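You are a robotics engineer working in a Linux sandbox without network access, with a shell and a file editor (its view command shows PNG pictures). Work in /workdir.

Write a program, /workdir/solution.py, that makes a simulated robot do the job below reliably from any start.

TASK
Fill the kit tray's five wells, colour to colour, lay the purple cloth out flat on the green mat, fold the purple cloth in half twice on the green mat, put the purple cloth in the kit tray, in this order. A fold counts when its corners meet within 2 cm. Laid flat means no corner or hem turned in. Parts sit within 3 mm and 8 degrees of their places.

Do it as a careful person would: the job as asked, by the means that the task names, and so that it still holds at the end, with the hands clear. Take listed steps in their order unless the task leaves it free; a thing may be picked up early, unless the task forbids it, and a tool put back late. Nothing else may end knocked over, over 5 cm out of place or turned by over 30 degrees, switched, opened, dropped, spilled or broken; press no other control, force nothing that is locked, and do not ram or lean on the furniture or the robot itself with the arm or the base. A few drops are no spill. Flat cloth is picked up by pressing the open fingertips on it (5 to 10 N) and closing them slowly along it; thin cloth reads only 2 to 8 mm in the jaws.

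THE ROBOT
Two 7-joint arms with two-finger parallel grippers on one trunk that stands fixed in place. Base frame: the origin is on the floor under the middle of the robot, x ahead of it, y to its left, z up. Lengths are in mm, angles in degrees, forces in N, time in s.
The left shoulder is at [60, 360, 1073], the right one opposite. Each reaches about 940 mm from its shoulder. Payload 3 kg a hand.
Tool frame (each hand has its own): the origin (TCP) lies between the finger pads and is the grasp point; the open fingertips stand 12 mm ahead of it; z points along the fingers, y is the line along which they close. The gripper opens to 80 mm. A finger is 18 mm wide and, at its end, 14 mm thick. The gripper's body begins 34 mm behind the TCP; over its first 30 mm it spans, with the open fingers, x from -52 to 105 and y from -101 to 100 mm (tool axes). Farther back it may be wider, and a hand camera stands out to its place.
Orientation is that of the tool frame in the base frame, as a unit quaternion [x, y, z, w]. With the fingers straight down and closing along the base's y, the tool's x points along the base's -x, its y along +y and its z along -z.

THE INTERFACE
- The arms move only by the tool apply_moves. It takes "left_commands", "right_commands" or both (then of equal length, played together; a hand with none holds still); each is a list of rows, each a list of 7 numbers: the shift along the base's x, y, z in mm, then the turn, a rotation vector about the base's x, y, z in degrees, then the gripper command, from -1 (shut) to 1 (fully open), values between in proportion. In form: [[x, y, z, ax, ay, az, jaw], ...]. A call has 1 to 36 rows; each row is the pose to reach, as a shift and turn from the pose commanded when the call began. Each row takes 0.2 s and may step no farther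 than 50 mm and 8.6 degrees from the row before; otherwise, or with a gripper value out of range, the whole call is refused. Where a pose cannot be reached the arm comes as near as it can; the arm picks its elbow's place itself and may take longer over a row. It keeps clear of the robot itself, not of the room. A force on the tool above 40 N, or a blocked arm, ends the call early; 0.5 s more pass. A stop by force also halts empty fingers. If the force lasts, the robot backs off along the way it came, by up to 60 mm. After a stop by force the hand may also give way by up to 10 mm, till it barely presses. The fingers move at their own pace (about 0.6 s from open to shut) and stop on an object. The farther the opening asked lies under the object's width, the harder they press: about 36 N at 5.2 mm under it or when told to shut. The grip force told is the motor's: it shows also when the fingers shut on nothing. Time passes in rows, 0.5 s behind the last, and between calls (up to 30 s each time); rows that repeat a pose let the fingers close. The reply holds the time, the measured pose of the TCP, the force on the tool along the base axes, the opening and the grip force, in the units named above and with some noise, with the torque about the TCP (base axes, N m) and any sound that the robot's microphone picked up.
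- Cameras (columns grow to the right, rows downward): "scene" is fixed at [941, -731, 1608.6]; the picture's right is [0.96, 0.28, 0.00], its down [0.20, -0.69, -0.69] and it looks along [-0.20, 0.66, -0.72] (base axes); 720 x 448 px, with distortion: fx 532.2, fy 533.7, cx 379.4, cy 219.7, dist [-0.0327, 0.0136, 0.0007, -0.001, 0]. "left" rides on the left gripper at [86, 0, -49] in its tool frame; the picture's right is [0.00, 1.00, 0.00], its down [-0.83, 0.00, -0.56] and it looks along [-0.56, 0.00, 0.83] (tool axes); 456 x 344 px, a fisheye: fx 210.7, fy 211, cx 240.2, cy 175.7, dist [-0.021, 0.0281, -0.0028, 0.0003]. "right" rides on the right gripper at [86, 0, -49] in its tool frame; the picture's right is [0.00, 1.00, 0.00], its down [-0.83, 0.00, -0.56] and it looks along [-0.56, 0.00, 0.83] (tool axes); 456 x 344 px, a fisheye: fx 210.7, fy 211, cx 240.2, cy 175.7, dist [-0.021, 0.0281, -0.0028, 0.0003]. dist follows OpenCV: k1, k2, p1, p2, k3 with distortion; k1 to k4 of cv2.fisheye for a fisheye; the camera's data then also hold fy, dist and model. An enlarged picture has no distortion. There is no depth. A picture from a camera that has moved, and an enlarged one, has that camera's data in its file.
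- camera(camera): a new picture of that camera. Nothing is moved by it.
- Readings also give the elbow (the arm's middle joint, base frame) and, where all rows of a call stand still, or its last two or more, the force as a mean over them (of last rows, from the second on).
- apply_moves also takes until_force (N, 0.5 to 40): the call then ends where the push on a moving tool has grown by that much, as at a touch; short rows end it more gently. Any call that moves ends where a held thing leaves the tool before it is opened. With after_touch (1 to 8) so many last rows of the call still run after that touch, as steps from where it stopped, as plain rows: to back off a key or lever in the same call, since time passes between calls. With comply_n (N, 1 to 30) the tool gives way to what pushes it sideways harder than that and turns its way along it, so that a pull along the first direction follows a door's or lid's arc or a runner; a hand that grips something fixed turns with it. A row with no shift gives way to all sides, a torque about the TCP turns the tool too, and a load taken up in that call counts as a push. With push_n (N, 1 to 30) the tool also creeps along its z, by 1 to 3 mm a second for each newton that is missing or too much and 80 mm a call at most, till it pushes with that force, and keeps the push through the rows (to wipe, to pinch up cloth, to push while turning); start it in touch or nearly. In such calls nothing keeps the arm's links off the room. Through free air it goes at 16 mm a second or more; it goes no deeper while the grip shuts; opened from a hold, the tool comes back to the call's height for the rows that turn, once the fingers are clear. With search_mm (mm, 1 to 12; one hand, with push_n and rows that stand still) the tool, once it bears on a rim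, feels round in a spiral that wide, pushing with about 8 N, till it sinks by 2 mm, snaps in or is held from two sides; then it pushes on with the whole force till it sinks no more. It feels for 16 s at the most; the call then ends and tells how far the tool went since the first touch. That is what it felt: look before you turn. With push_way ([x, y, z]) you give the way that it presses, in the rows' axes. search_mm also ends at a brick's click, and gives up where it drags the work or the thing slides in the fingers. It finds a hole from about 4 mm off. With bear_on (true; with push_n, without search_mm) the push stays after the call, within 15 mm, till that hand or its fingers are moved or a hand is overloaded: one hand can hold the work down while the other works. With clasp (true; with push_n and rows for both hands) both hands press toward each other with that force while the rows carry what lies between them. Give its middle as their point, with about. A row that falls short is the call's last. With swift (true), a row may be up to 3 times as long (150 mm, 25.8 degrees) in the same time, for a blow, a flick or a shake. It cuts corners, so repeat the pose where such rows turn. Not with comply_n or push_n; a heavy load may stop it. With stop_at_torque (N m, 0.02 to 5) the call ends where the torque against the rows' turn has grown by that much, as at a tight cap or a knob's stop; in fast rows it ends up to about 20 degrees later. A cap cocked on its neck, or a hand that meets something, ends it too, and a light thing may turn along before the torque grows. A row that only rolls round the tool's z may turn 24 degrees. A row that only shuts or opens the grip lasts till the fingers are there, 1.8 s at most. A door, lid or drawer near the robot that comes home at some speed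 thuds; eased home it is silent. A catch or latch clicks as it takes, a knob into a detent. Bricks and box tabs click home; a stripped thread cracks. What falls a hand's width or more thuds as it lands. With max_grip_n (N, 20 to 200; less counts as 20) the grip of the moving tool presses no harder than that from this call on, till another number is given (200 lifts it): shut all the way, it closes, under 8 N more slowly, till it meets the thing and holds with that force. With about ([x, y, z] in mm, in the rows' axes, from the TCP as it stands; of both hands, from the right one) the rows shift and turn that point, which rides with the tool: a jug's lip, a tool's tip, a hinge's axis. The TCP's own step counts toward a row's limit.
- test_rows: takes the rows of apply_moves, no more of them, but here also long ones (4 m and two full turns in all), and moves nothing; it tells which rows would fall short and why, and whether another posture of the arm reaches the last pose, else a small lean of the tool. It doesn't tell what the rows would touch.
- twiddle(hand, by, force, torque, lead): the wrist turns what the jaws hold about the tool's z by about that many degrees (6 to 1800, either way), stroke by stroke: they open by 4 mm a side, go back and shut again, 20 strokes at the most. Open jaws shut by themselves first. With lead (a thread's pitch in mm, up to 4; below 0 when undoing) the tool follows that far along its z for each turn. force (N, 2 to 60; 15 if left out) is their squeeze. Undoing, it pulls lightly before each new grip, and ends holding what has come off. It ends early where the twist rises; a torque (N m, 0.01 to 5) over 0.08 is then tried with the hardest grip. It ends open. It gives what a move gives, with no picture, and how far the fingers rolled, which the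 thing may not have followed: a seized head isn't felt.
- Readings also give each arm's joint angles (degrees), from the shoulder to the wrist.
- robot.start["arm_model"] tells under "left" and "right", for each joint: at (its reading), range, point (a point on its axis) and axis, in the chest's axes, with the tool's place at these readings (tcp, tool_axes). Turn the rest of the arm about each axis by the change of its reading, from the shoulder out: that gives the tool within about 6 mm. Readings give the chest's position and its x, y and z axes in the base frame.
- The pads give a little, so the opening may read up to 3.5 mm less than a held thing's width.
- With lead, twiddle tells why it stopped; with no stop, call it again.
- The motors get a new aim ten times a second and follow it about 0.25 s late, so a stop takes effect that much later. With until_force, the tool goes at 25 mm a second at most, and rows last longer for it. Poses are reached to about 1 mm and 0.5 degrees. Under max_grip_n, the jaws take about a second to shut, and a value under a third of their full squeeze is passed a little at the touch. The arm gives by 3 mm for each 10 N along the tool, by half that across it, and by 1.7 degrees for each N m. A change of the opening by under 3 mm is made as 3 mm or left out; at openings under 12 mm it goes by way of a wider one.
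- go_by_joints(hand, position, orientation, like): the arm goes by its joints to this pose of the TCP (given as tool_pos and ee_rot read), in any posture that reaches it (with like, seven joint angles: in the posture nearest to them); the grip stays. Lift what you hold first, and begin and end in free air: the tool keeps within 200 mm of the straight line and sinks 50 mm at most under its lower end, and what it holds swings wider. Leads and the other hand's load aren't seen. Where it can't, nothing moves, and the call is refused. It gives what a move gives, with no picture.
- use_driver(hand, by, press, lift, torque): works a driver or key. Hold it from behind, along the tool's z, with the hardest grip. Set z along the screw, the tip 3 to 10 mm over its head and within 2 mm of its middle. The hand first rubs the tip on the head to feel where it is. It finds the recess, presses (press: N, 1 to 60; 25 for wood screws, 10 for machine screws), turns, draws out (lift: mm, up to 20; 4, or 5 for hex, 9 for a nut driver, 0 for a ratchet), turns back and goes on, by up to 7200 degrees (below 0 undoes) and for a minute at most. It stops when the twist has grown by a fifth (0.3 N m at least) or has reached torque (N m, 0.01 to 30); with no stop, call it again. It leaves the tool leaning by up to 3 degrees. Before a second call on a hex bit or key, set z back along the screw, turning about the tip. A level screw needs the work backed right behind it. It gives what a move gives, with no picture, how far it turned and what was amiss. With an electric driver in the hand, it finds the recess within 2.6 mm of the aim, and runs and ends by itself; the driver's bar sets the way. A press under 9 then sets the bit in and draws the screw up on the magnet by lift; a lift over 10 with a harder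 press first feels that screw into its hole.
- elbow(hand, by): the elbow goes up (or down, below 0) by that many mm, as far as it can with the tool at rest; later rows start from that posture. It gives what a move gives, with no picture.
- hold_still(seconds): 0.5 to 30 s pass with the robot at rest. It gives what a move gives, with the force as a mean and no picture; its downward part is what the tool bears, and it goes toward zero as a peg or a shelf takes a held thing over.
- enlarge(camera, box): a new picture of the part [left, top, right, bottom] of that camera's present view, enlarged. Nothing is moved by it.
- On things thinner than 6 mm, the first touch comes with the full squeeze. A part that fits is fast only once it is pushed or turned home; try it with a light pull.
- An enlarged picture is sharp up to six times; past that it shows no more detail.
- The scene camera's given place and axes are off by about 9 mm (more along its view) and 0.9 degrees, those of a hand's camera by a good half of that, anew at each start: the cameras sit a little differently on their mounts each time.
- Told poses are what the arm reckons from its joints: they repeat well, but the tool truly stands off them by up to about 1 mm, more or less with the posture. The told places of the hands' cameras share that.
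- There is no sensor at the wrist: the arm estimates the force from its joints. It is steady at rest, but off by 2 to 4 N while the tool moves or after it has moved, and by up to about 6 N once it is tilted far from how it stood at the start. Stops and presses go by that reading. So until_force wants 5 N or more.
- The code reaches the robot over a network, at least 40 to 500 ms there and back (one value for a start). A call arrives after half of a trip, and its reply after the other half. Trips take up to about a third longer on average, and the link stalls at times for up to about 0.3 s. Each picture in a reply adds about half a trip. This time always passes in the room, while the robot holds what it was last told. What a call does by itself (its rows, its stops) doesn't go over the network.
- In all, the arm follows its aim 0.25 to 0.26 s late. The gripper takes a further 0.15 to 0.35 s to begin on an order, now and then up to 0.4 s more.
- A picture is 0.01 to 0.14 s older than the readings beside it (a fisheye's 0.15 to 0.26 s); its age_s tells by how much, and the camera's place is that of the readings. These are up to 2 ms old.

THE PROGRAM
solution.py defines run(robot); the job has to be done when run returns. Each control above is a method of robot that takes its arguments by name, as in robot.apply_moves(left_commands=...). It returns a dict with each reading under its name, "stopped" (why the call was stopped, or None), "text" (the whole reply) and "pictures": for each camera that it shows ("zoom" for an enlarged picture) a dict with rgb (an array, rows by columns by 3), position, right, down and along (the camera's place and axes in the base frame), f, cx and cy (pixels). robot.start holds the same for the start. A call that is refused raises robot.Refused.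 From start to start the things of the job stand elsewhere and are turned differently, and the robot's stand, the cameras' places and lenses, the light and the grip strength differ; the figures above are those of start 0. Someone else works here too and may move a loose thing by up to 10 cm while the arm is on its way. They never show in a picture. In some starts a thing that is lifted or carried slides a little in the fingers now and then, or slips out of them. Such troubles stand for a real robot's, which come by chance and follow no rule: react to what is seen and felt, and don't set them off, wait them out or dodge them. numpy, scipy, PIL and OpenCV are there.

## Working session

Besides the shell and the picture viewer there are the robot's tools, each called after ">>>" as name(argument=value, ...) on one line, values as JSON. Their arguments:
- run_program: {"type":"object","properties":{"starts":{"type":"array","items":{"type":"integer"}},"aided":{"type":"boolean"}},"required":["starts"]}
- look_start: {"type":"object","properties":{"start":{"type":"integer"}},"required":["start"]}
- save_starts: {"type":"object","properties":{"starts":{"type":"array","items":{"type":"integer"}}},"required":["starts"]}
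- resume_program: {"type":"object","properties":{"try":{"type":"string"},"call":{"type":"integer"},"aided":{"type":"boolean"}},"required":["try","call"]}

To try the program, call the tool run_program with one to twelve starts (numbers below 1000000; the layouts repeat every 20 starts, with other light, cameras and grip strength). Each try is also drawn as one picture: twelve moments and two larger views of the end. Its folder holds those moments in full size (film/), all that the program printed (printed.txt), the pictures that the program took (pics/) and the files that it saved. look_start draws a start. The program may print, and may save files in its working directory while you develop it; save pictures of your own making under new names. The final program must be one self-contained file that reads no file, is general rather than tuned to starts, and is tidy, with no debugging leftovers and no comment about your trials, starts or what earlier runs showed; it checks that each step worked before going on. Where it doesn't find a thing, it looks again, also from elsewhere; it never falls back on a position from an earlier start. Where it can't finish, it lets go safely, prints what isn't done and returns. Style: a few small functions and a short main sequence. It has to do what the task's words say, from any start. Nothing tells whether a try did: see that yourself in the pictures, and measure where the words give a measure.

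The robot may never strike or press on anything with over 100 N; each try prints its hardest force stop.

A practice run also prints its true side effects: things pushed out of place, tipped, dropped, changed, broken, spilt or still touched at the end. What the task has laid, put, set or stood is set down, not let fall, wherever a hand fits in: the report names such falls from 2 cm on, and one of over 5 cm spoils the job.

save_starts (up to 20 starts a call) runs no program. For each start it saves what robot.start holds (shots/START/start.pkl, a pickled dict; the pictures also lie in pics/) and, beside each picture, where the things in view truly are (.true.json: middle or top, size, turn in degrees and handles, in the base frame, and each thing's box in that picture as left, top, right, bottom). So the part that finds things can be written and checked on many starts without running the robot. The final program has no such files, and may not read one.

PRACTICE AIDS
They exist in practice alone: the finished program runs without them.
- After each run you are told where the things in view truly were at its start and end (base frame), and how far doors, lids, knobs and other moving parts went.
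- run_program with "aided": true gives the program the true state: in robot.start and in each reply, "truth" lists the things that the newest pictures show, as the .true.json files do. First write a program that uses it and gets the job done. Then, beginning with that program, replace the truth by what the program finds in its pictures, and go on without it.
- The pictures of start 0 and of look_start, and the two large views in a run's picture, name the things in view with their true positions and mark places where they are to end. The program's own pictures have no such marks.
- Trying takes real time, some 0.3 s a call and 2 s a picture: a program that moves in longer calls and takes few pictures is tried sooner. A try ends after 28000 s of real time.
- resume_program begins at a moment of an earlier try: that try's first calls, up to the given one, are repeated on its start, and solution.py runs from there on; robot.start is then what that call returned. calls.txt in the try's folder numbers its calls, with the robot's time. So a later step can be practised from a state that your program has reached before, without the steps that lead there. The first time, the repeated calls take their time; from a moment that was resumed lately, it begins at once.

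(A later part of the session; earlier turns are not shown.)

View /workdir/dev/s.png

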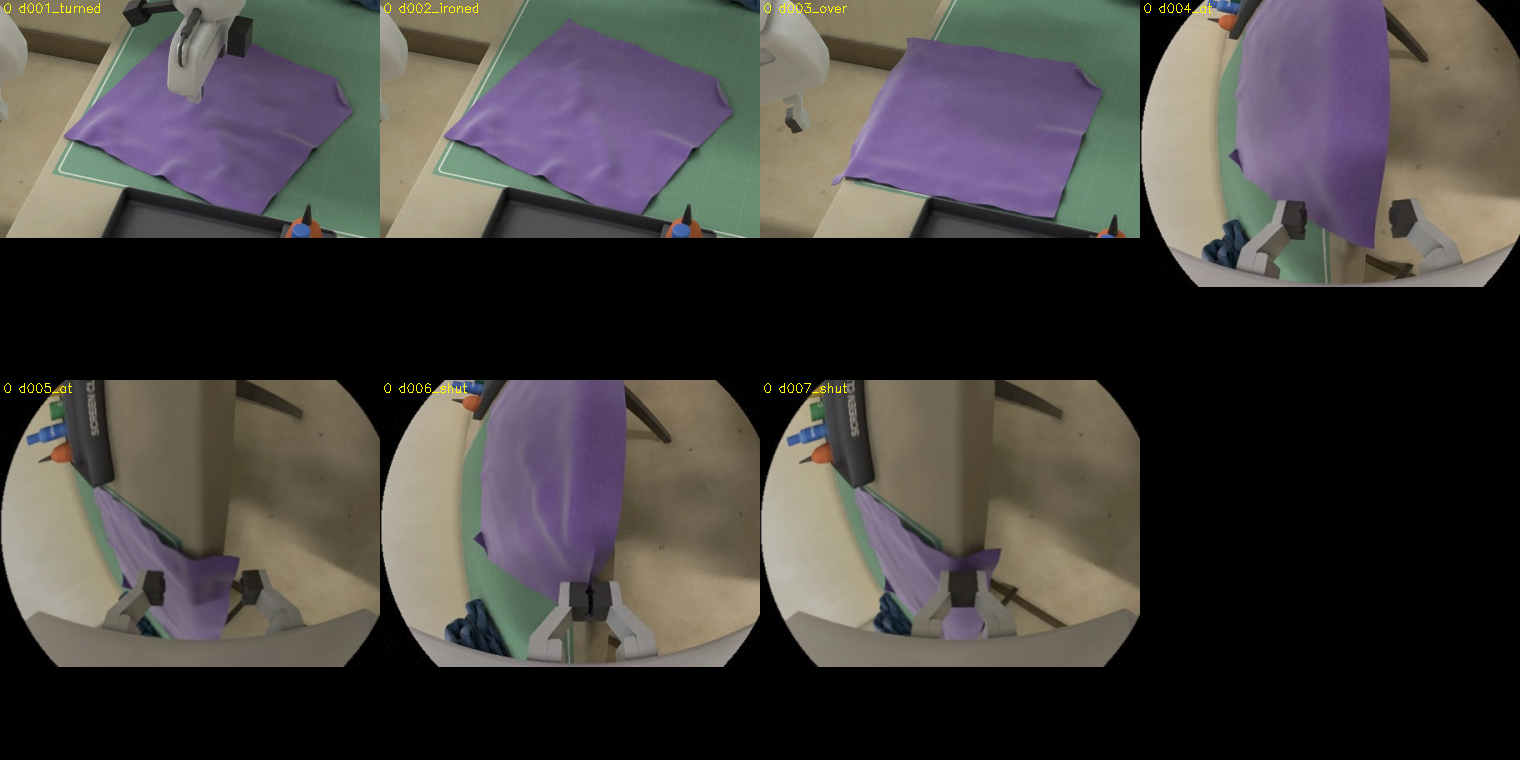

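```bash
cd /workdir && ls && ls dev && wc -l dev/*.py && cat dev/a_base.py
```

```text
dev
pics
runs
shots
solution.py
start0
a_base.py
b_parts.py
base.py
bot0.py
c_try.py
chain.py
col.py
col2.py
dsheet.py
fit1.py
k2.py
kin.py
lib0.py
m.py
m0.png
m1.pkl
m1.png
m2.png
m3.png
m4.png
m_parts.py
mj
mk.sh
mont.py
off.py
s.png
sheet.py
t1.py
t2.py
tmp
tr.py
v.sh
z_dev.py
  256 dev/a_base.py
  404 dev/b_parts.py
   63 dev/base.py
   75 dev/bot0.py
   97 dev/c_try.py
   35 dev/chain.py
   20 dev/col.py
   15 dev/col2.py
   17 dev/dsheet.py
   58 dev/fit1.py
   10 dev/k2.py
   38 dev/kin.py
   46 dev/lib0.py
   30 dev/m.py
    8 dev/m_parts.py
    9 dev/mont.py
   25 dev/off.py
   19 dev/sheet.py
    8 dev/t1.py
   31 dev/t2.py
   15 dev/tr.py
   88 dev/z_dev.py
 1367 total
"""Pack the cleaning kit: five parts into their wells, then the purple cloth laid flat, folded twice and put in."""
from collections import namedtuple

import cv2
import numpy as np
from scipy.ndimage import map_coordinates
from scipy.optimize import least_squares
from scipy.spatial.transform import Rotation

HANDS = ("left", "right")
UP = np.array([0.0, 0.0, 1.0])
CAMERA_AHEAD = {"left": 180.0, "right": -180.0}  # the roll that puts a hand's camera on its far side
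LOOK_DOWN = 34.0                                 # the tilt at which that camera looks straight down


class Trouble(Exception):
    """A step could not be done."""


# ---------------------------------------------------------------- geometry

def unit(v):
    v = np.asarray(v, float)
    return v / np.linalg.norm(v, axis=-1, keepdims=True)


def dist(a, b):
    return np.linalg.norm(np.asarray(a, float) - b, axis=-1)


def wrap(angle):
    return (angle + 180.0) % 360.0 - 180.0


def bearing(v):
    return float(np.degrees(np.arctan2(v[1], v[0])))


def toward(angle):
    return np.stack([np.cos(np.radians(angle)), np.sin(np.radians(angle))], -1)


def at_height(points, z):
    points = np.asarray(points, float)[..., :2]
    return np.concatenate([points, np.full(points.shape[:-1] + (1,), float(z))], -1)


def raised(pose, rise):
    return np.r_[pose[:2], pose[2] + rise, pose[3:]]


def around(centre, radius):
    """Points on the ball of that radius, to frame a picture."""
    return np.asarray(centre, float) + radius * np.vstack([np.eye(3), -np.eye(3)])


def attitude(heading, tilt, roll):
    """Fingers down, leaning by tilt toward heading, rolled about their own axis."""
    return Rotation.from_euler("ZYZ", [heading, 180.0 - tilt, roll], degrees=True)


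# ---------------------------------------------------------------- pictures

HUES = {"red": (-14, 13, 0.38), "orange": (11, 29, 0.55), "yellow": (34, 60, 0.56), "green": (90, 175, 0.2),
        "blue": (198, 240, 0.27), "purple": (247, 310, 0.2)}  # hue from, hue to, least saturation
MAT_TINT = np.array([0.68, 1.0, 0.80])


class View:
    """A picture with its camera model; mount corrects the camera's told place, gain its colour cast."""

    def __init__(self, pic, mount, gain):
        self.pic, self.gain = pic, gain
        axes = np.array([pic["right"], pic["down"], pic["along"]], float).T
        self.origin = np.array(pic["position"], float) + axes @ mount[:3]
        self.axes = axes @ Rotation.from_rotvec(mount[3:], degrees=True).as_matrix()
        self.K = np.array([[pic["f"], 0, pic["cx"]], [0, pic.get("fy", pic["f"]), pic["cy"]], [0, 0, 1.0]])
        self.fisheye = pic.get("model") == "fisheye"
        self.lens = np.array(pic.get("dist", np.zeros(5)), float)
        self.size = np.array(np.shape(pic["rgb"])[1::-1])

    def on_plane(self, pixels, z):
        undistort = cv2.fisheye.undistortPoints if self.fisheye else cv2.undistortPoints
        flat = undistort(np.asarray(pixels, float).reshape(-1, 1, 2), self.K, self.lens).reshape(-1, 2)
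        rays = np.c_[flat, np.ones(len(flat))] @ self.axes.T
        return self.origin + rays * (z - self.origin[2]) / np.minimum(rays[:, 2:], -1e-3)

    def pixels(self, points):
        local = (np.asarray(points, float) - self.origin) @ self.axes
        flat = local[..., :2] / np.maximum(local[..., 2:], 1e-3)
        r = np.maximum(np.linalg.norm(flat, axis=-1, keepdims=True), 1e-9)
        if self.fisheye:
            a = np.arctan(r)
            flat = flat * a * (1 + sum(k * a ** (2 * i + 2) for i, k in enumerate(self.lens))) / r
        else:
            flat = flat * (1 + self.lens[0] * r ** 2 + self.lens[1] * r ** 4)
        return flat * np.diag(self.K)[:2] + self.K[:2, 2]

    def sample(self, image, points):
        """The values of image where those points show."""
        px = self.pixels(points)
        return map_coordinates(image.astype(np.float32), [px[..., 1], px[..., 0]], order=1)

    def colours(self, blur=0.8):
        rgb = np.asarray(self.pic["rgb"], np.float32) * np.float32(self.gain / 255)
        return cv2.GaussianBlur(rgb, (0, 0), blur) + 1e-3

    def mask(self, colour):
        """Where that colour shows; "mat" and "pot" are the bluer and the purer green."""
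        rgb = self.colours(1.3 if colour in ("mat", "pot") else 0.8)
        hue, saturation, value = cv2.split(cv2.cvtColor(rgb, cv2.COLOR_RGB2HSV))
        low, high, least = HUES.get(colour, HUES["green"])
        mask = ((hue - low) % 360 < high - low) & (saturation > least) & (saturation * value > 0.035)
        if colour in ("mat", "pot"):
            mask &= (rgb[..., 2] < 0.93 * MAT_TINT[2] * rgb[..., 1]) == (colour == "pot")
        return mask.astype(np.uint8)


def blobs(mask, least=20):
    """The connected patches of a mask, largest first."""
    count, labels, stats, _ = cv2.connectedComponentsWithStats(mask)
    order = sorted(range(1, count), key=lambda k: -stats[k, cv2.CC_STAT_AREA])
    return [(labels == k).astype(np.uint8) for k in order if stats[k, cv2.CC_STAT_AREA] >= least]


def rim_of(mask):
    contours = cv2.findContours(mask, cv2.RETR_EXTERNAL, cv2.CHAIN_APPROX_NONE)[0]
    return max(contours, key=len)[:, 0].astype(float)


# ---------------------------------------------------------------- the robot

class Rig:
    """The two arms and their cameras. A pose is [x, y, z, heading, tilt, roll, opening]."""

    def __init__(self, robot):
        self.robot, self.reading = robot, robot.start
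        self.angles = {h: self.read_angles(h, np.zeros(3)) for h in HANDS}
        self.opening = {h: float(self.reading[h + "_width"]) for h in HANDS}
        self.mount = {h: np.zeros(6) for h in HANDS}
        self.gain = {h: np.ones(3) for h in HANDS}
        chest = np.array(self.reading["chest position"], float)
        self.shoulder = {h: chest + robot.start["arm_model"][h]["point"][0] for h in HANDS}
        self.lens = {h: self.in_tool_frame(h, robot.start["pictures"][h]) for h in HANDS}
        self.table = 740.0  # a first guess, measured along with the cameras' mounts

    def read_angles(self, hand, near):
        back = self.turn(hand).inv()
        return least_squares(lambda a: np.r_[(attitude(*a) * back).as_rotvec(degrees=True), (a - near) / 30], near).x

    def in_tool_frame(self, hand, pic):
        back = self.turn(hand).inv()
        axes = {k: back.apply(np.array(pic[k], float)) for k in ("right", "down", "along")}
        return dict(pic, position=back.apply(pic["position"] - self.at(hand)), **axes)

    def at(self, hand):
        return np.array(self.reading[hand + "_tool_pos"], float)

    def turn(self, hand):
        return Rotation.from_quat(self.reading[hand + "_ee_rot"])

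    def pose(self, hand):
        return np.r_[self.at(hand), self.angles[hand], self.opening[hand]]

    def width(self, hand):
        return self.reading[hand + "_width"]

    def radial(self, hand, point):
        return bearing(np.asarray(point)[:2] - self.shoulder[hand][:2])

    def spare_reach(self, hand, pose):
        """How much farther the wrist could stretch from the shoulder at this pose."""
        along = attitude(*pose[3:6]).apply(UP)
        out = np.asarray(pose[:3], float) - 207 * along - self.shoulder[hand]
        return 716 - np.linalg.norm(out - 88 * unit(out - (out @ along) * along))

    def rows(self, hand, path):
        back = self.turn(hand).inv()
        return [np.r_[p[:3] - self.at(hand), (attitude(*p[3:6]) * back).as_rotvec(degrees=True),
                      np.clip(p[6] / 40 - 1, -1, 1)].tolist() for p in np.asarray(path, float)]

    def paths(self, ways, step=45.0, rest=0):
        """Rows that take each hand through its waypoints, easing in and out. What a waypoint leaves out stays."""
        knots = {}
        for hand, way in ways.items():
            points = [self.pose(hand)]
            for point in way:
                points.append(np.r_[point, points[-1][len(point):]])
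            knots[hand] = np.array(points)
        legs = [np.diff(points, axis=0) for points in knots.values()]
        cost = np.max([np.maximum(dist(d[:, :3], 0) / step, np.abs(d[:, 3:6]).sum(1) / 7.5) for d in legs], axis=0)
        clock = np.r_[0, np.cumsum(np.maximum(cost, 1e-3))]
        count = int(np.ceil(clock[-1]))
        pace = np.r_[1, 2, np.full(count - 2, 3), 2, 1] if count > 2 else np.ones(count)
        times = np.r_[np.cumsum(pace) / pace.sum(), np.ones(rest)] * clock[-1]
        return {h: np.array([np.interp(times, clock, column) for column in points.T]).T for h, points in knots.items()}

    def can_reach(self, hand, *way):
        path = self.paths({hand: way})[hand]
        rows = self.rows(hand, path[::-(len(path) // 36 + 1)][::-1])
        return "every row is in reach" in self.robot.test_rows(**{hand + "_commands": rows})["text"]

    def play(self, paths, **options):
        """Runs the hands through their rows of poses; tells why they did not get there, if so."""
        for first in range(0, len(next(iter(paths.values()))), 36):
            piece = {h: np.array(path[first:first + 36], float) for h, path in paths.items()}
            commands = {h + "_commands": self.rows(h, path) for h, path in piece.items()}
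            self.reading = self.robot.apply_moves(**commands, **options)
            why = self.reading["stopped"] or next((key for key in self.reading if "out of reach" in key), None)
            for hand, path in piece.items():
                near = min(path[::-1, 3:6], key=lambda a: (attitude(*a) * self.turn(hand).inv()).magnitude())
                self.angles[hand] = self.read_angles(hand, near) if why else path[-1, 3:6]
                self.opening[hand] = path[-1, 6]
            if why:
                return why
        return None

    def move(self, ways, step=45.0, rest=0, **options):
        return self.play(self.paths(ways, step, rest), **options)

    def go(self, hand, *way, **options):
        return self.move({hand: way}, **options)

    def jaws(self, hands, opening, rows=4, **options):
        return self.play({h: [np.r_[self.pose(h)[:6], opening]] * rows for h in hands}, **options)

    def view(self, hand, pic):
        return View(pic, self.mount[hand], self.gain[hand])

    def look(self, hand):
        return self.view(hand, self.robot.camera(camera=hand)["pictures"][hand])

    def zoom(self, hand, points):
        """An enlarged picture from the hand's camera that takes in those points."""
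        lens, turn = self.lens[hand], self.turn(hand)
        axes = {k: turn.apply(lens[k]) for k in ("right", "down", "along")}
        whole = self.view(hand, dict(lens, position=self.at(hand) + turn.apply(lens["position"]), **axes))
        px = whole.pixels(np.reshape(points, (-1, 3)))
        low = np.clip(px.min(0) - 3, 0, whole.size - 30)
        high = np.clip(px.max(0) + 3, low + 30, whole.size)
        reply = self.robot.enlarge(camera=hand, box=[int(v) for v in (*low, *high)])
        return self.view(hand, reply["pictures"]["zoom"])

    def eye_pose(self, hand, eye, heading, tilt=LOOK_DOWN):
        """The pose that brings the hand's camera to that place."""
        angles = [heading, tilt, CAMERA_AHEAD[hand]]
        return np.r_[eye - attitude(*angles).apply(self.lens[hand]["position"]), angles]

    def balance(self, hand):
        """Takes the colour cast out of a camera's pictures by the mat's green."""
        self.gain[hand] = np.ones(3)
        view = self.look(hand)
        green = view.colours()[view.mask("green") > 0]
        if len(green) > 2000:
            self.gain[hand] = MAT_TINT / np.median(green / green[:, 1:2], axis=0)
```

```bash
cd /workdir && cat dev/b_parts.py
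```

```text
# ---------------------------------------------------------------- the tray

# A part is a solid of revolution. Its coloured pieces and its dark top are convex lists of (height, radius).
# It is gripped at the height grip with the hand leaning by tilt, and goes in after the parts named in after.
Part = namedtuple("Part", "colour side ring grip tilt after pieces top")
PARTS = [
    Part("green", -14, 20.35, 40, 36, (), [[(0, 17.7), (31, 18.1), (44.5, 18.1), (46, 16.5)]], []),
    Part("orange", 75, 23.25, 46, 40, (), [[(0, 20), (25, 21), (48, 16), (59, 6)]], [(59, 5.6), (88, 2)]),
    Part("blue", 29, 17.3, 65, 36, ("green", "orange"),
         [[(0, 14.7), (28, 15.1), (68, 15.1), (74, 9.3)], [(74, 9.3), (100, 9.3)]], []),
    Part("red", -85, 10.35, 46, 30, (), [[(0, 7.9), (50, 8)]], [(50.5, 7.3), (64, 7.3), (66, 5)]),
    Part("yellow", -53, 13.35, 70, 32, ("green", "red"), [[(0, 10.9), (50, 10.9), (55, 9)]],
         [(55, 8.5), (76, 12), (83, 9)]),
]
FLOOR, RING, WALL = 4.0, 21.0, 26.0  # heights in the tray over the table


class Tray(namedtuple("Tray", "middle yaw")):
    """Its x runs from the cloth's compartment to the row of wells."""

    def place(self, x, y):
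        return self.middle + np.multiply.outer(x, toward(self.yaw)) + np.multiply.outer(y, toward(self.yaw + 90))

    def well(self, part):
        return self.place(95.75, part.side)

    def walls(self):
        x, y = np.linspace(-128, 128, 33), np.linspace(-104, 104, 27)
        return np.vstack([self.place(x, 0 * x + s * 104) for s in (-1, 1)]
                         + [self.place(0 * y + s * 128, y) for s in (-1, 1)])


def search_tray(view, z, low, high, grain=1.5):
    """Slides and turns the pattern of five coloured rings over that part of the table."""
    grid = np.stack(np.meshgrid(np.arange(low[0], high[0], grain), np.arange(low[1], high[1], grain)), -1)
    r = np.hypot(*np.mgrid[-20:21, -20:21]) * grain
    fits = []
    for part in PARTS:
        ring, beside = abs(r - part.ring) < 1.6, abs(abs(r - part.ring) - 5.5) < 1.0
        found = view.sample(view.mask(part.colour), at_height(grid, z))
        fit = cv2.filter2D(found, -1, np.float32(ring / ring.sum() - beside / beside.sum()))
        fits.append(cv2.dilate(np.maximum(fit, 0), np.ones((2, 2))))
    best = (0.0, None)
    for yaw in np.arange(-180.0, 180.0, 2.0):
        shifts = [np.c_[np.eye(2), -part.side * toward(yaw + 90) / grain] for part in PARTS]
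        score = sum(cv2.warpAffine(fit, shift, fit.shape[::-1]) for fit, shift in zip(fits, shifts))
        if score.max() > max(best[0], 1.0):
            row = grid[np.unravel_index(score.argmax(), score.shape)]
            best = (score.max(), Tray(row - 95.75 * toward(yaw), yaw))
    return best[1]


def ring_centre(view, part, guess, z):
    """The middle of a well's ring near guess, or None where no whole ring shows."""
    rgb, centre = view.colours(), np.array(guess, float)
    chroma = (rgb.max(2) - rgb.min(2)) * cv2.dilate(view.mask(part.colour), np.ones((5, 5)))
    spokes = toward(np.arange(0, 360, 7.5))
    for span in (7.0, 4.0, 3.0):
        radii = part.ring + np.linspace(-span, span, 41)
        weight = view.sample(chroma, at_height(centre + spokes[:, None] * radii[:, None], z))
        weight = np.maximum(weight - 0.5 * weight.max(1, keepdims=True), 0)
        seen = weight.max(1) > 0.015
        if seen.sum() < 30:
            return None
        ridge = centre + spokes[seen] * (weight[seen] @ radii / weight[seen].sum(1))[:, None]
        fit = least_squares(lambda p: dist(ridge, p[:2]) - p[2], [*centre, part.ring], loss="cauchy", f_scale=0.3)
        centre = fit.x[:2]
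    return centre if np.sum(abs(fit.fun) < 0.4) > 28 and abs(fit.x[2] / part.ring - 1) < 0.15 else None


def frame_wells(rig, hand, tray):
    return rig.zoom(hand, at_height(tray.place(np.array([60, 60, 130, 130]), np.array([-110, 110] * 2)),
                                    rig.table + RING))


def find_tray(rig):
    """Looks for the tray from one place after another."""
    for eye in ([720, -160], [680, 40], [740, -380], [560, -160]):
        rig.go("right", rig.eye_pose("right", np.r_[eye, rig.table + 340], rig.radial("right", eye)), rest=1)
        rig.balance("right")
        low, high = np.add(eye, [-200, -260]), np.add(eye, [300, 260])
        view = rig.zoom("right", at_height([low, high], rig.table))
        tray = search_tray(view, rig.table + RING, low, high)
        if tray:
            return tray
    raise Trouble("the kit tray was not found")


def calibrate(rig, hand, tray, poses):
    """Fits the camera's mount, the table's height and the tray's place to views of the rings from those poses."""
    shots = []
    for pose in poses:
        rig.go(hand, pose, rest=1)
        view, z = frame_wells(rig, hand, tray), rig.table + RING
        near = search_tray(view, z, tray.place(95.75, 0) - 130, tray.place(95.75, 0) + 130)
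        rings = [(part, ring_centre(view, part, near.well(part), z)) for part in PARTS] if near else []
        rings = [(part, centre) for part, centre in rings if centre is not None]
        if len(rings) >= 4:
            shots.append((view.pic, [part for part, _ in rings], view.pixels(at_height([c for _, c in rings], z))))

    def misses(p):
        model = Tray(p[7:9], p[9])
        gaps = [View(pic, p[:6], 1).on_plane(px, p[6] + RING)[:, :2] - [model.well(part) for part in parts]
                for pic, parts, px in shots]
        return np.r_[np.concatenate(gaps).ravel() / 0.3, p[:3] / 4, p[3:6] / 0.5]

    if len(shots) < 3:
        return None
    fit = least_squares(misses, np.r_[np.zeros(6), rig.table, tray.middle, tray.yaw])
    log("calib", hand, fit.x, np.abs(fit.fun[:-6]).max() * .3, len(shots))
    if np.abs(fit.fun[:-6]).max() > 5:
        return None
    rig.mount[hand], rig.table = fit.x[:6], fit.x[6]
    return Tray(fit.x[7:9], fit.x[9])


def measure_tray(rig):
    for _ in range(3):
        tray = find_tray(rig)
        row = at_height(tray.place(95.75, 0), rig.table)
        out = rig.radial("right", row)
        poses = [rig.eye_pose("right", row + np.r_[-back * toward(out + turn), height], out + turn, tilt)
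                 for back, height, turn, tilt in ((70, 310, 0, 55), (45, 250, 40, 28), (25, 230, 0, 22),
                                                  (55, 230, -35, 44))]
        tray = calibrate(rig, "right", tray, poses)
        if tray:
            return tray
    raise Trouble("the tray's wells could not be measured")


# ---------------------------------------------------------------- seeing the parts

Stance = namedtuple("Stance", "foot axis")
STANDING, LYING, HELD = (20, 20, 0.2, 0.1, 0.1, 0.1), (20, 20, 0.2, 0.1, 0.1, 30), (3, 3, 0.1, 3, 3, 0.1)


def skin(profile, stance, count=32):
    """Points on the circles of a profile."""
    side = unit(np.cross(stance.axis, [0.31, 0.57, 0.76]))
    spokes = toward(np.arange(count) * 360 / count) @ [side, np.cross(stance.axis, side)]
    return np.vstack([stance.foot + height * stance.axis + radius * spokes for height, radius in profile])


def whole_profile(part):
    return np.array(sum(part.pieces, []) + part.top, float)


def outside(view, profile, stance, px):
    """By how many pixels px lie outside the outline of a convex piece."""
    points = view.pixels(skin(profile, stance))
    hull = points[cv2.convexHull(np.float32(points), returnPoints=False)[:, 0]]
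    normals = unit((np.roll(hull, -1, 0) - hull) @ [[0, -1], [1, 0]] + 1e-9)
    return (px @ normals.T - (hull * normals).sum(1)).max(1)


def outside_colour(view, part, stance, px):
    gap = np.min([outside(view, piece, stance, px) for piece in part.pieces], axis=0)
    hides = part.top and (view.origin - stance.foot) @ stance.axis > part.top[0][0]
    return np.maximum(gap, -outside(view, part.top, stance, px)) if hides else gap


def part_mask(view, part):
    return cv2.morphologyEx(view.mask("pot" if part.colour == "green" else part.colour), cv2.MORPH_OPEN,
                            np.ones((3, 3)))


def fit_part(view, part, blob, guess, slack):
    """Fits a part's outline to a patch of its colour. slack: how far it may shift (mm) and turn (degrees)."""
    inner = 1.0 if slack is HELD else 0.5  # the table's glare eats into the patch: an inner rim counts for less
    px, slack = rim_of(blob), np.array(slack, float)
    px = px[np.all((px > 1) & (px < view.size - 2), axis=1)]
    px = px[::max(1, len(px) // 200)]
    pivot = guess.foot + part.grip * guess.axis
    grain = (pivot - view.origin) @ view.axes[:, 2] / view.K[0, 0]

    def stance(p):
        axis = Rotation.from_rotvec(p[3:] * slack[3:], degrees=True).apply(guess.axis)
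        return Stance(pivot + p[:3] * slack[:3] - part.grip * axis, axis)

    def misses(p, scale):
        gap = (outside_colour(view, part, stance(p), px) + 0.5) * grain / scale
        return np.r_[np.where(gap > 0, 1, -inner) * np.sqrt(np.log1p(gap ** 2)), p]

    p = np.zeros(6)
    for scale in (4.0, 1.5, max(0.4, grain)):
        p = least_squares(misses, p, args=(scale,), max_nfev=15).x
    return stance(p)


def agreement(view, part, patches, stance):
    """How well one of the patches fills the outline of a part with that stance, from 0 to 1."""
    box = view.pixels(skin(whole_profile(part), stance))
    low, high = np.clip([box.min(0), box.max(0) + 1], 0, view.size).astype(int)
    px = np.mgrid[low[0]:high[0], low[1]:high[1]].reshape(2, -1).T
    px = px[outside_colour(view, part, stance, px) < 0.5]
    shared = [int(patch[px[:, 1], px[:, 0]].sum()) for patch in patches]
    return max([both / (len(px) + int(patch.sum()) - both) for both, patch in zip(shared, patches)], default=0)


def likely_stances(view, part, patches, table):
    """How the part could stand or lie on the table to give one of these patches."""
    length, radius = np.max(sum(part.pieces, []), axis=0)
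    for patch in patches:
        px = np.argwhere(patch)[:, ::-1]
        spots = view.on_plane(px, table + radius)
        if radius < 2 * dist(spots, spots.mean(0)).max() < 4 * length:
            foot = at_height(view.on_plane(px.mean(0), table + 0.6 * length)[0], table)
            yield fit_part(view, part, patch, Stance(foot, UP), STANDING)
            axis = np.linalg.svd(spots - spots.mean(0), full_matrices=False)[2][0]
            for way in (axis, -axis):
                yield fit_part(view, part, patch, Stance(spots.mean(0) - way * length / 2, way), LYING)


def survey(rig, parts):
    """Where the loose parts are: a stance counts once it fits the pictures from two places."""
    seen, guesses, found = {p.colour: [] for p in parts}, {p.colour: [] for p in parts}, {}
    for eye, target in (([790, -110], [610, -160]), ([730, -330], [610, -170]), ([700, 60], [620, -120]),
                        ([600, -200], [770, -160]), ([620, 0], [770, -100]), ([560, -420], [720, -400]),
                        ([700, -560], [720, -380]), ([600, 60], [720, 120])):
        eye, target = np.r_[eye, rig.table + 270], np.r_[target, rig.table]
        heading = rig.radial("right", eye)
        lean = np.degrees(np.arctan2((target - eye)[:2] @ toward(heading), 270))
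        rig.go("right", rig.eye_pose("right", eye, heading, np.clip(LOOK_DOWN + lean + 12, 8, 55)), rest=1)
        view = rig.zoom("right", [around(target + [0, y, 0], 100) for y in (-130, 0, 130)])
        for part in (part for part in parts if part.colour not in found):
            patches = blobs(part_mask(view, part))[:5]
            seen[part.colour].append((view, patches))
            guesses[part.colour] += likely_stances(view, part, patches, rig.table)
            scores = [sorted([0] + [agreement(v, part, ps, guess) for v, ps in seen[part.colour]])[-2:]
                      for guess in guesses[part.colour]]
            best = max(zip(scores, guesses[part.colour]), key=lambda pair: np.prod(pair[0]), default=None)
            if len(seen[part.colour]) > 1: log("survey", part.colour, best)
            if best and best[0][0] > 0.45 and best[0][1] > 0.6:
                found[part.colour] = best[1]
        if len(found) == len(parts):
            break
    return found


def refit(rig, part, guess, slack):
    """A close look at a part that is thought to have that stance."""
    view = rig.zoom("right", [around(guess.foot + h * guess.axis, r + 12) for h, r in whole_profile(part)])
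    wanted = np.zeros(view.size[::-1], np.uint8)
    cv2.fillConvexPoly(wanted, cv2.convexHull(np.int32(view.pixels(skin(whole_profile(part), guess)))), 1)
    blob = max(blobs(part_mask(view, part)), key=lambda b: np.sum(b & wanted), default=None)
    if blob is None or not np.any(blob & wanted):
        return guess, 0.0
    stance = fit_part(view, part, blob, guess, slack)
    log("refit", part.colour, stance.foot - guess.foot, stance.axis, agreement(view, part, [blob], stance)); sketch(view, part, stance, blob)
    return stance, agreement(view, part, [blob], stance)


# ---------------------------------------------------------------- moving the parts

def home(rig, tray, part):
    return Stance(at_height(tray.well(part), rig.table + FLOOR), UP)


def solid_points(part, stance):
    heights, radii = whole_profile(part).T
    steps = np.linspace(0, heights[-1], 12)
    return skin(list(zip(steps, np.interp(steps, heights, radii))) + [(heights[-1], 0)], stance, 12)


def obstacles(rig, tray, stances, without):
    solids = [solid_points(part, stances[part.colour]) for part in PARTS
              if part.colour in stances and part is not without]
    return np.vstack(solids + [at_height(tray.walls(), rig.table + WALL)])


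def clearance(pose, points):
    """The least gap between the hand at that pose and those points."""
    local = attitude(*pose[3:6]).inv().apply(points - pose[:3])
    local[:, 1] = abs(local[:, 1])
    gap = pose[6] / 2
    boxes = np.array([[[-9, gap, -10], [9, gap + 14, 12]], [[-11, gap, -34], [11, gap + 28, -10]],
                      [[-52, -1, -160], [105, 101, -34]]])
    over = np.maximum(boxes[:, :1] - local, local - boxes[:, 1:])
    return np.min(dist(np.maximum(over, 0), 0) + np.minimum(over.max(-1), 0))


def grips(rig, point, tilt, opening, points):
    """Poses at that point with their clearance from the points, the best first."""
    out = rig.radial("right", point)
    poses = [np.r_[point, out + turn, tilt, CAMERA_AHEAD["right"], opening] for turn in range(-130, 51, 5)]
    poses = [pose for pose in poses if rig.spare_reach("right", pose) > 6]
    gaps = [min(clearance(raised(pose, rise), points) for rise in (0, 15, 30, 50)) for pose in poses]
    return sorted(zip(poses, gaps), key=lambda found: 0.03 * abs(found[0][3] - out) - min(found[1], 12))


def grip_width(part):
    heights, radii = whole_profile(part).T
    return 2 * np.interp(np.linspace(part.grip - 12, part.grip + 6, 7), heights, radii).max()


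def plan_move(rig, tray, stances, part):
    """The poses to take a standing part and to put it in its well, and the clearance where it is taken."""
    points, width = obstacles(rig, tray, stances, part), grip_width(part)
    puts = grips(rig, home(rig, tray, part).foot + part.grip * UP, part.tilt, width + 9, points)
    for take, gap in grips(rig, stances[part.colour].foot + part.grip * UP, part.tilt, width + 16, points)[:12]:
        for put, _ in puts[:5:2]:
            if rig.can_reach("right", raised(take, 100), take, raised(take, 100), raised(put, 60), put):
                return gap, part, take, put
    return -np.inf, part, None, None


def carry_rise(part, take, put, points):
    """The least lift at which the hand and the part pass over everything on the way."""
    for rise in range(40, 130, 10):
        poses = np.linspace(raised(take, rise), np.r_[put[:2], take[2] + rise, put[3:]], 25)[:-5]
        under = [points[dist(points[:, :2], pose[:2]) < part.ring + 10, 2].max(initial=0) for pose in poses]
        if max(under) < take[2] - part.grip + rise - 14 and min(clearance(pose, points) for pose in poses) > 10:
            break
    return rise


def pick(rig, part, stance, pose):
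    """Grips a standing part; tells whether it is in the fingers."""
    if rig.go("right", np.r_[pose[:2] + 35 * toward(pose[3]), rig.table + 150, pose[3:6], 80], rest=1):
        return False
    seen, quality = refit(rig, part, stance, STANDING)
    if quality < 0.4 or dist(seen.foot, stance.foot) > 6:
        return False
    point = at_height(seen.foot, rig.table + part.grip)
    if not (rig.go("right", np.r_[at_height(point, rig.table + 135), pose[3:]], point + 25 * UP, step=35)
            or rig.go("right", point, step=12)):
        rig.jaws(["right"], 0, rows=7, max_grip_n=25)
        if abs(rig.width("right") - grip_width(part)) < 7:
            return True
    rig.jaws(["right"], pose[6])
    rig.go("right", at_height(rig.at("right"), rig.table + 160), step=30)
    return False


def let_go(rig):
    rig.jaws(["right"], rig.width("right") + 9)
    back = rig.at("right") + np.r_[-30 * toward(rig.angles["right"][0]), 50]
    rig.go("right", back, at_height(back, rig.table + 170), step=25)


def insert(rig, tray, part):
    """Sets the held part into its well, by the seen places of its foot and of the ring; tells whether it sat down."""
    z, well, drop = rig.table + RING, tray.well(part), part.grip
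    for _ in range(6):
        rig.go("right", at_height(well - 65 * toward(tray.yaw), z + 25 + drop), rest=1)
        if rig.width("right") < 5:
            return False
        held, quality = refit(rig, part, Stance(rig.at("right") - drop * UP, UP), HELD)
        heading, tilt, _ = rig.angles["right"]
        lean = np.degrees(np.arcsin(held.axis[:2] @ toward(heading)))
        if abs(lean) > 4:
            rig.go("right", np.r_[rig.at("right"), heading, tilt + lean])
            continue
        foot = held.foot - rig.at("right")
        ring = ring_centre(rig.zoom("right", around(at_height(well, z), 40)), part, well, z)
        log("ring", ring, well, "foot", foot, held.axis)
        if quality < 0.5 or ring is None:
            return False
        rig.go("right", at_height(ring, z + 25) - foot, at_height(ring, z + 18) - foot, step=25, rest=1)
        rig.go("right", at_height(ring, rig.table + FLOOR - 6) - foot, step=5, until_force=7)
        depth = z - (rig.at("right") + foot)[2]
        log("depth", depth)
        if depth > 6:
            let_go(rig)
            return True
        drop += max(0.0, -1 - depth)  # it stands on the rim, which shows how far it hangs from the fingers
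        rig.go("right", rig.at("right") + 25 * UP, step=15)
    return False


def put_back(rig, take):
    if rig.width("right") > 5:
        rig.go("right", at_height(rig.at("right"), take[2] + 120), np.r_[raised(take, 120)[:6], 0], raised(take, 25)[:3])
        rig.go("right", raised(take, -5)[:3], step=5, until_force=6)
    let_go(rig)


def fill_wells(rig):
    tray = measure_tray(rig)
    seated = {}
    for _ in range(8):
        todo = [part for part in PARTS if part.colour not in seated]
        if not todo:
            return tray
        stances = {**survey(rig, todo), **seated}
        plans = [(-np.inf, None, None, None)]
        for part in todo:
            if part.colour in stances and stances[part.colour].axis[2] < 0.9:
                raise Trouble(f"{part.colour} lies")
            if part.colour in stances and all(c in seated for c in part.after) and plans[-1][0] < 4:
                plans.append(plan_move(rig, tray, stances, part))
        gap, part, take, put = max(plans, key=lambda plan: plan[0])
        log("plan", part and part.colour, take, gap, put)
        if part and pick(rig, part, stances[part.colour], take):
            take = rig.pose("right")
            rise = carry_rise(part, take, put, obstacles(rig, tray, stances, part))
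            log("rise", rise)
            rig.go("right", raised(take, rise), np.r_[put[:2] - 65 * toward(tray.yaw), take[2] + rise, put[3:6]], step=30)
            if insert(rig, tray, part):
                seated[part.colour] = home(rig, tray, part)
            else:
                put_back(rig, take)
    raise Trouble("the wells are not all filled")
```

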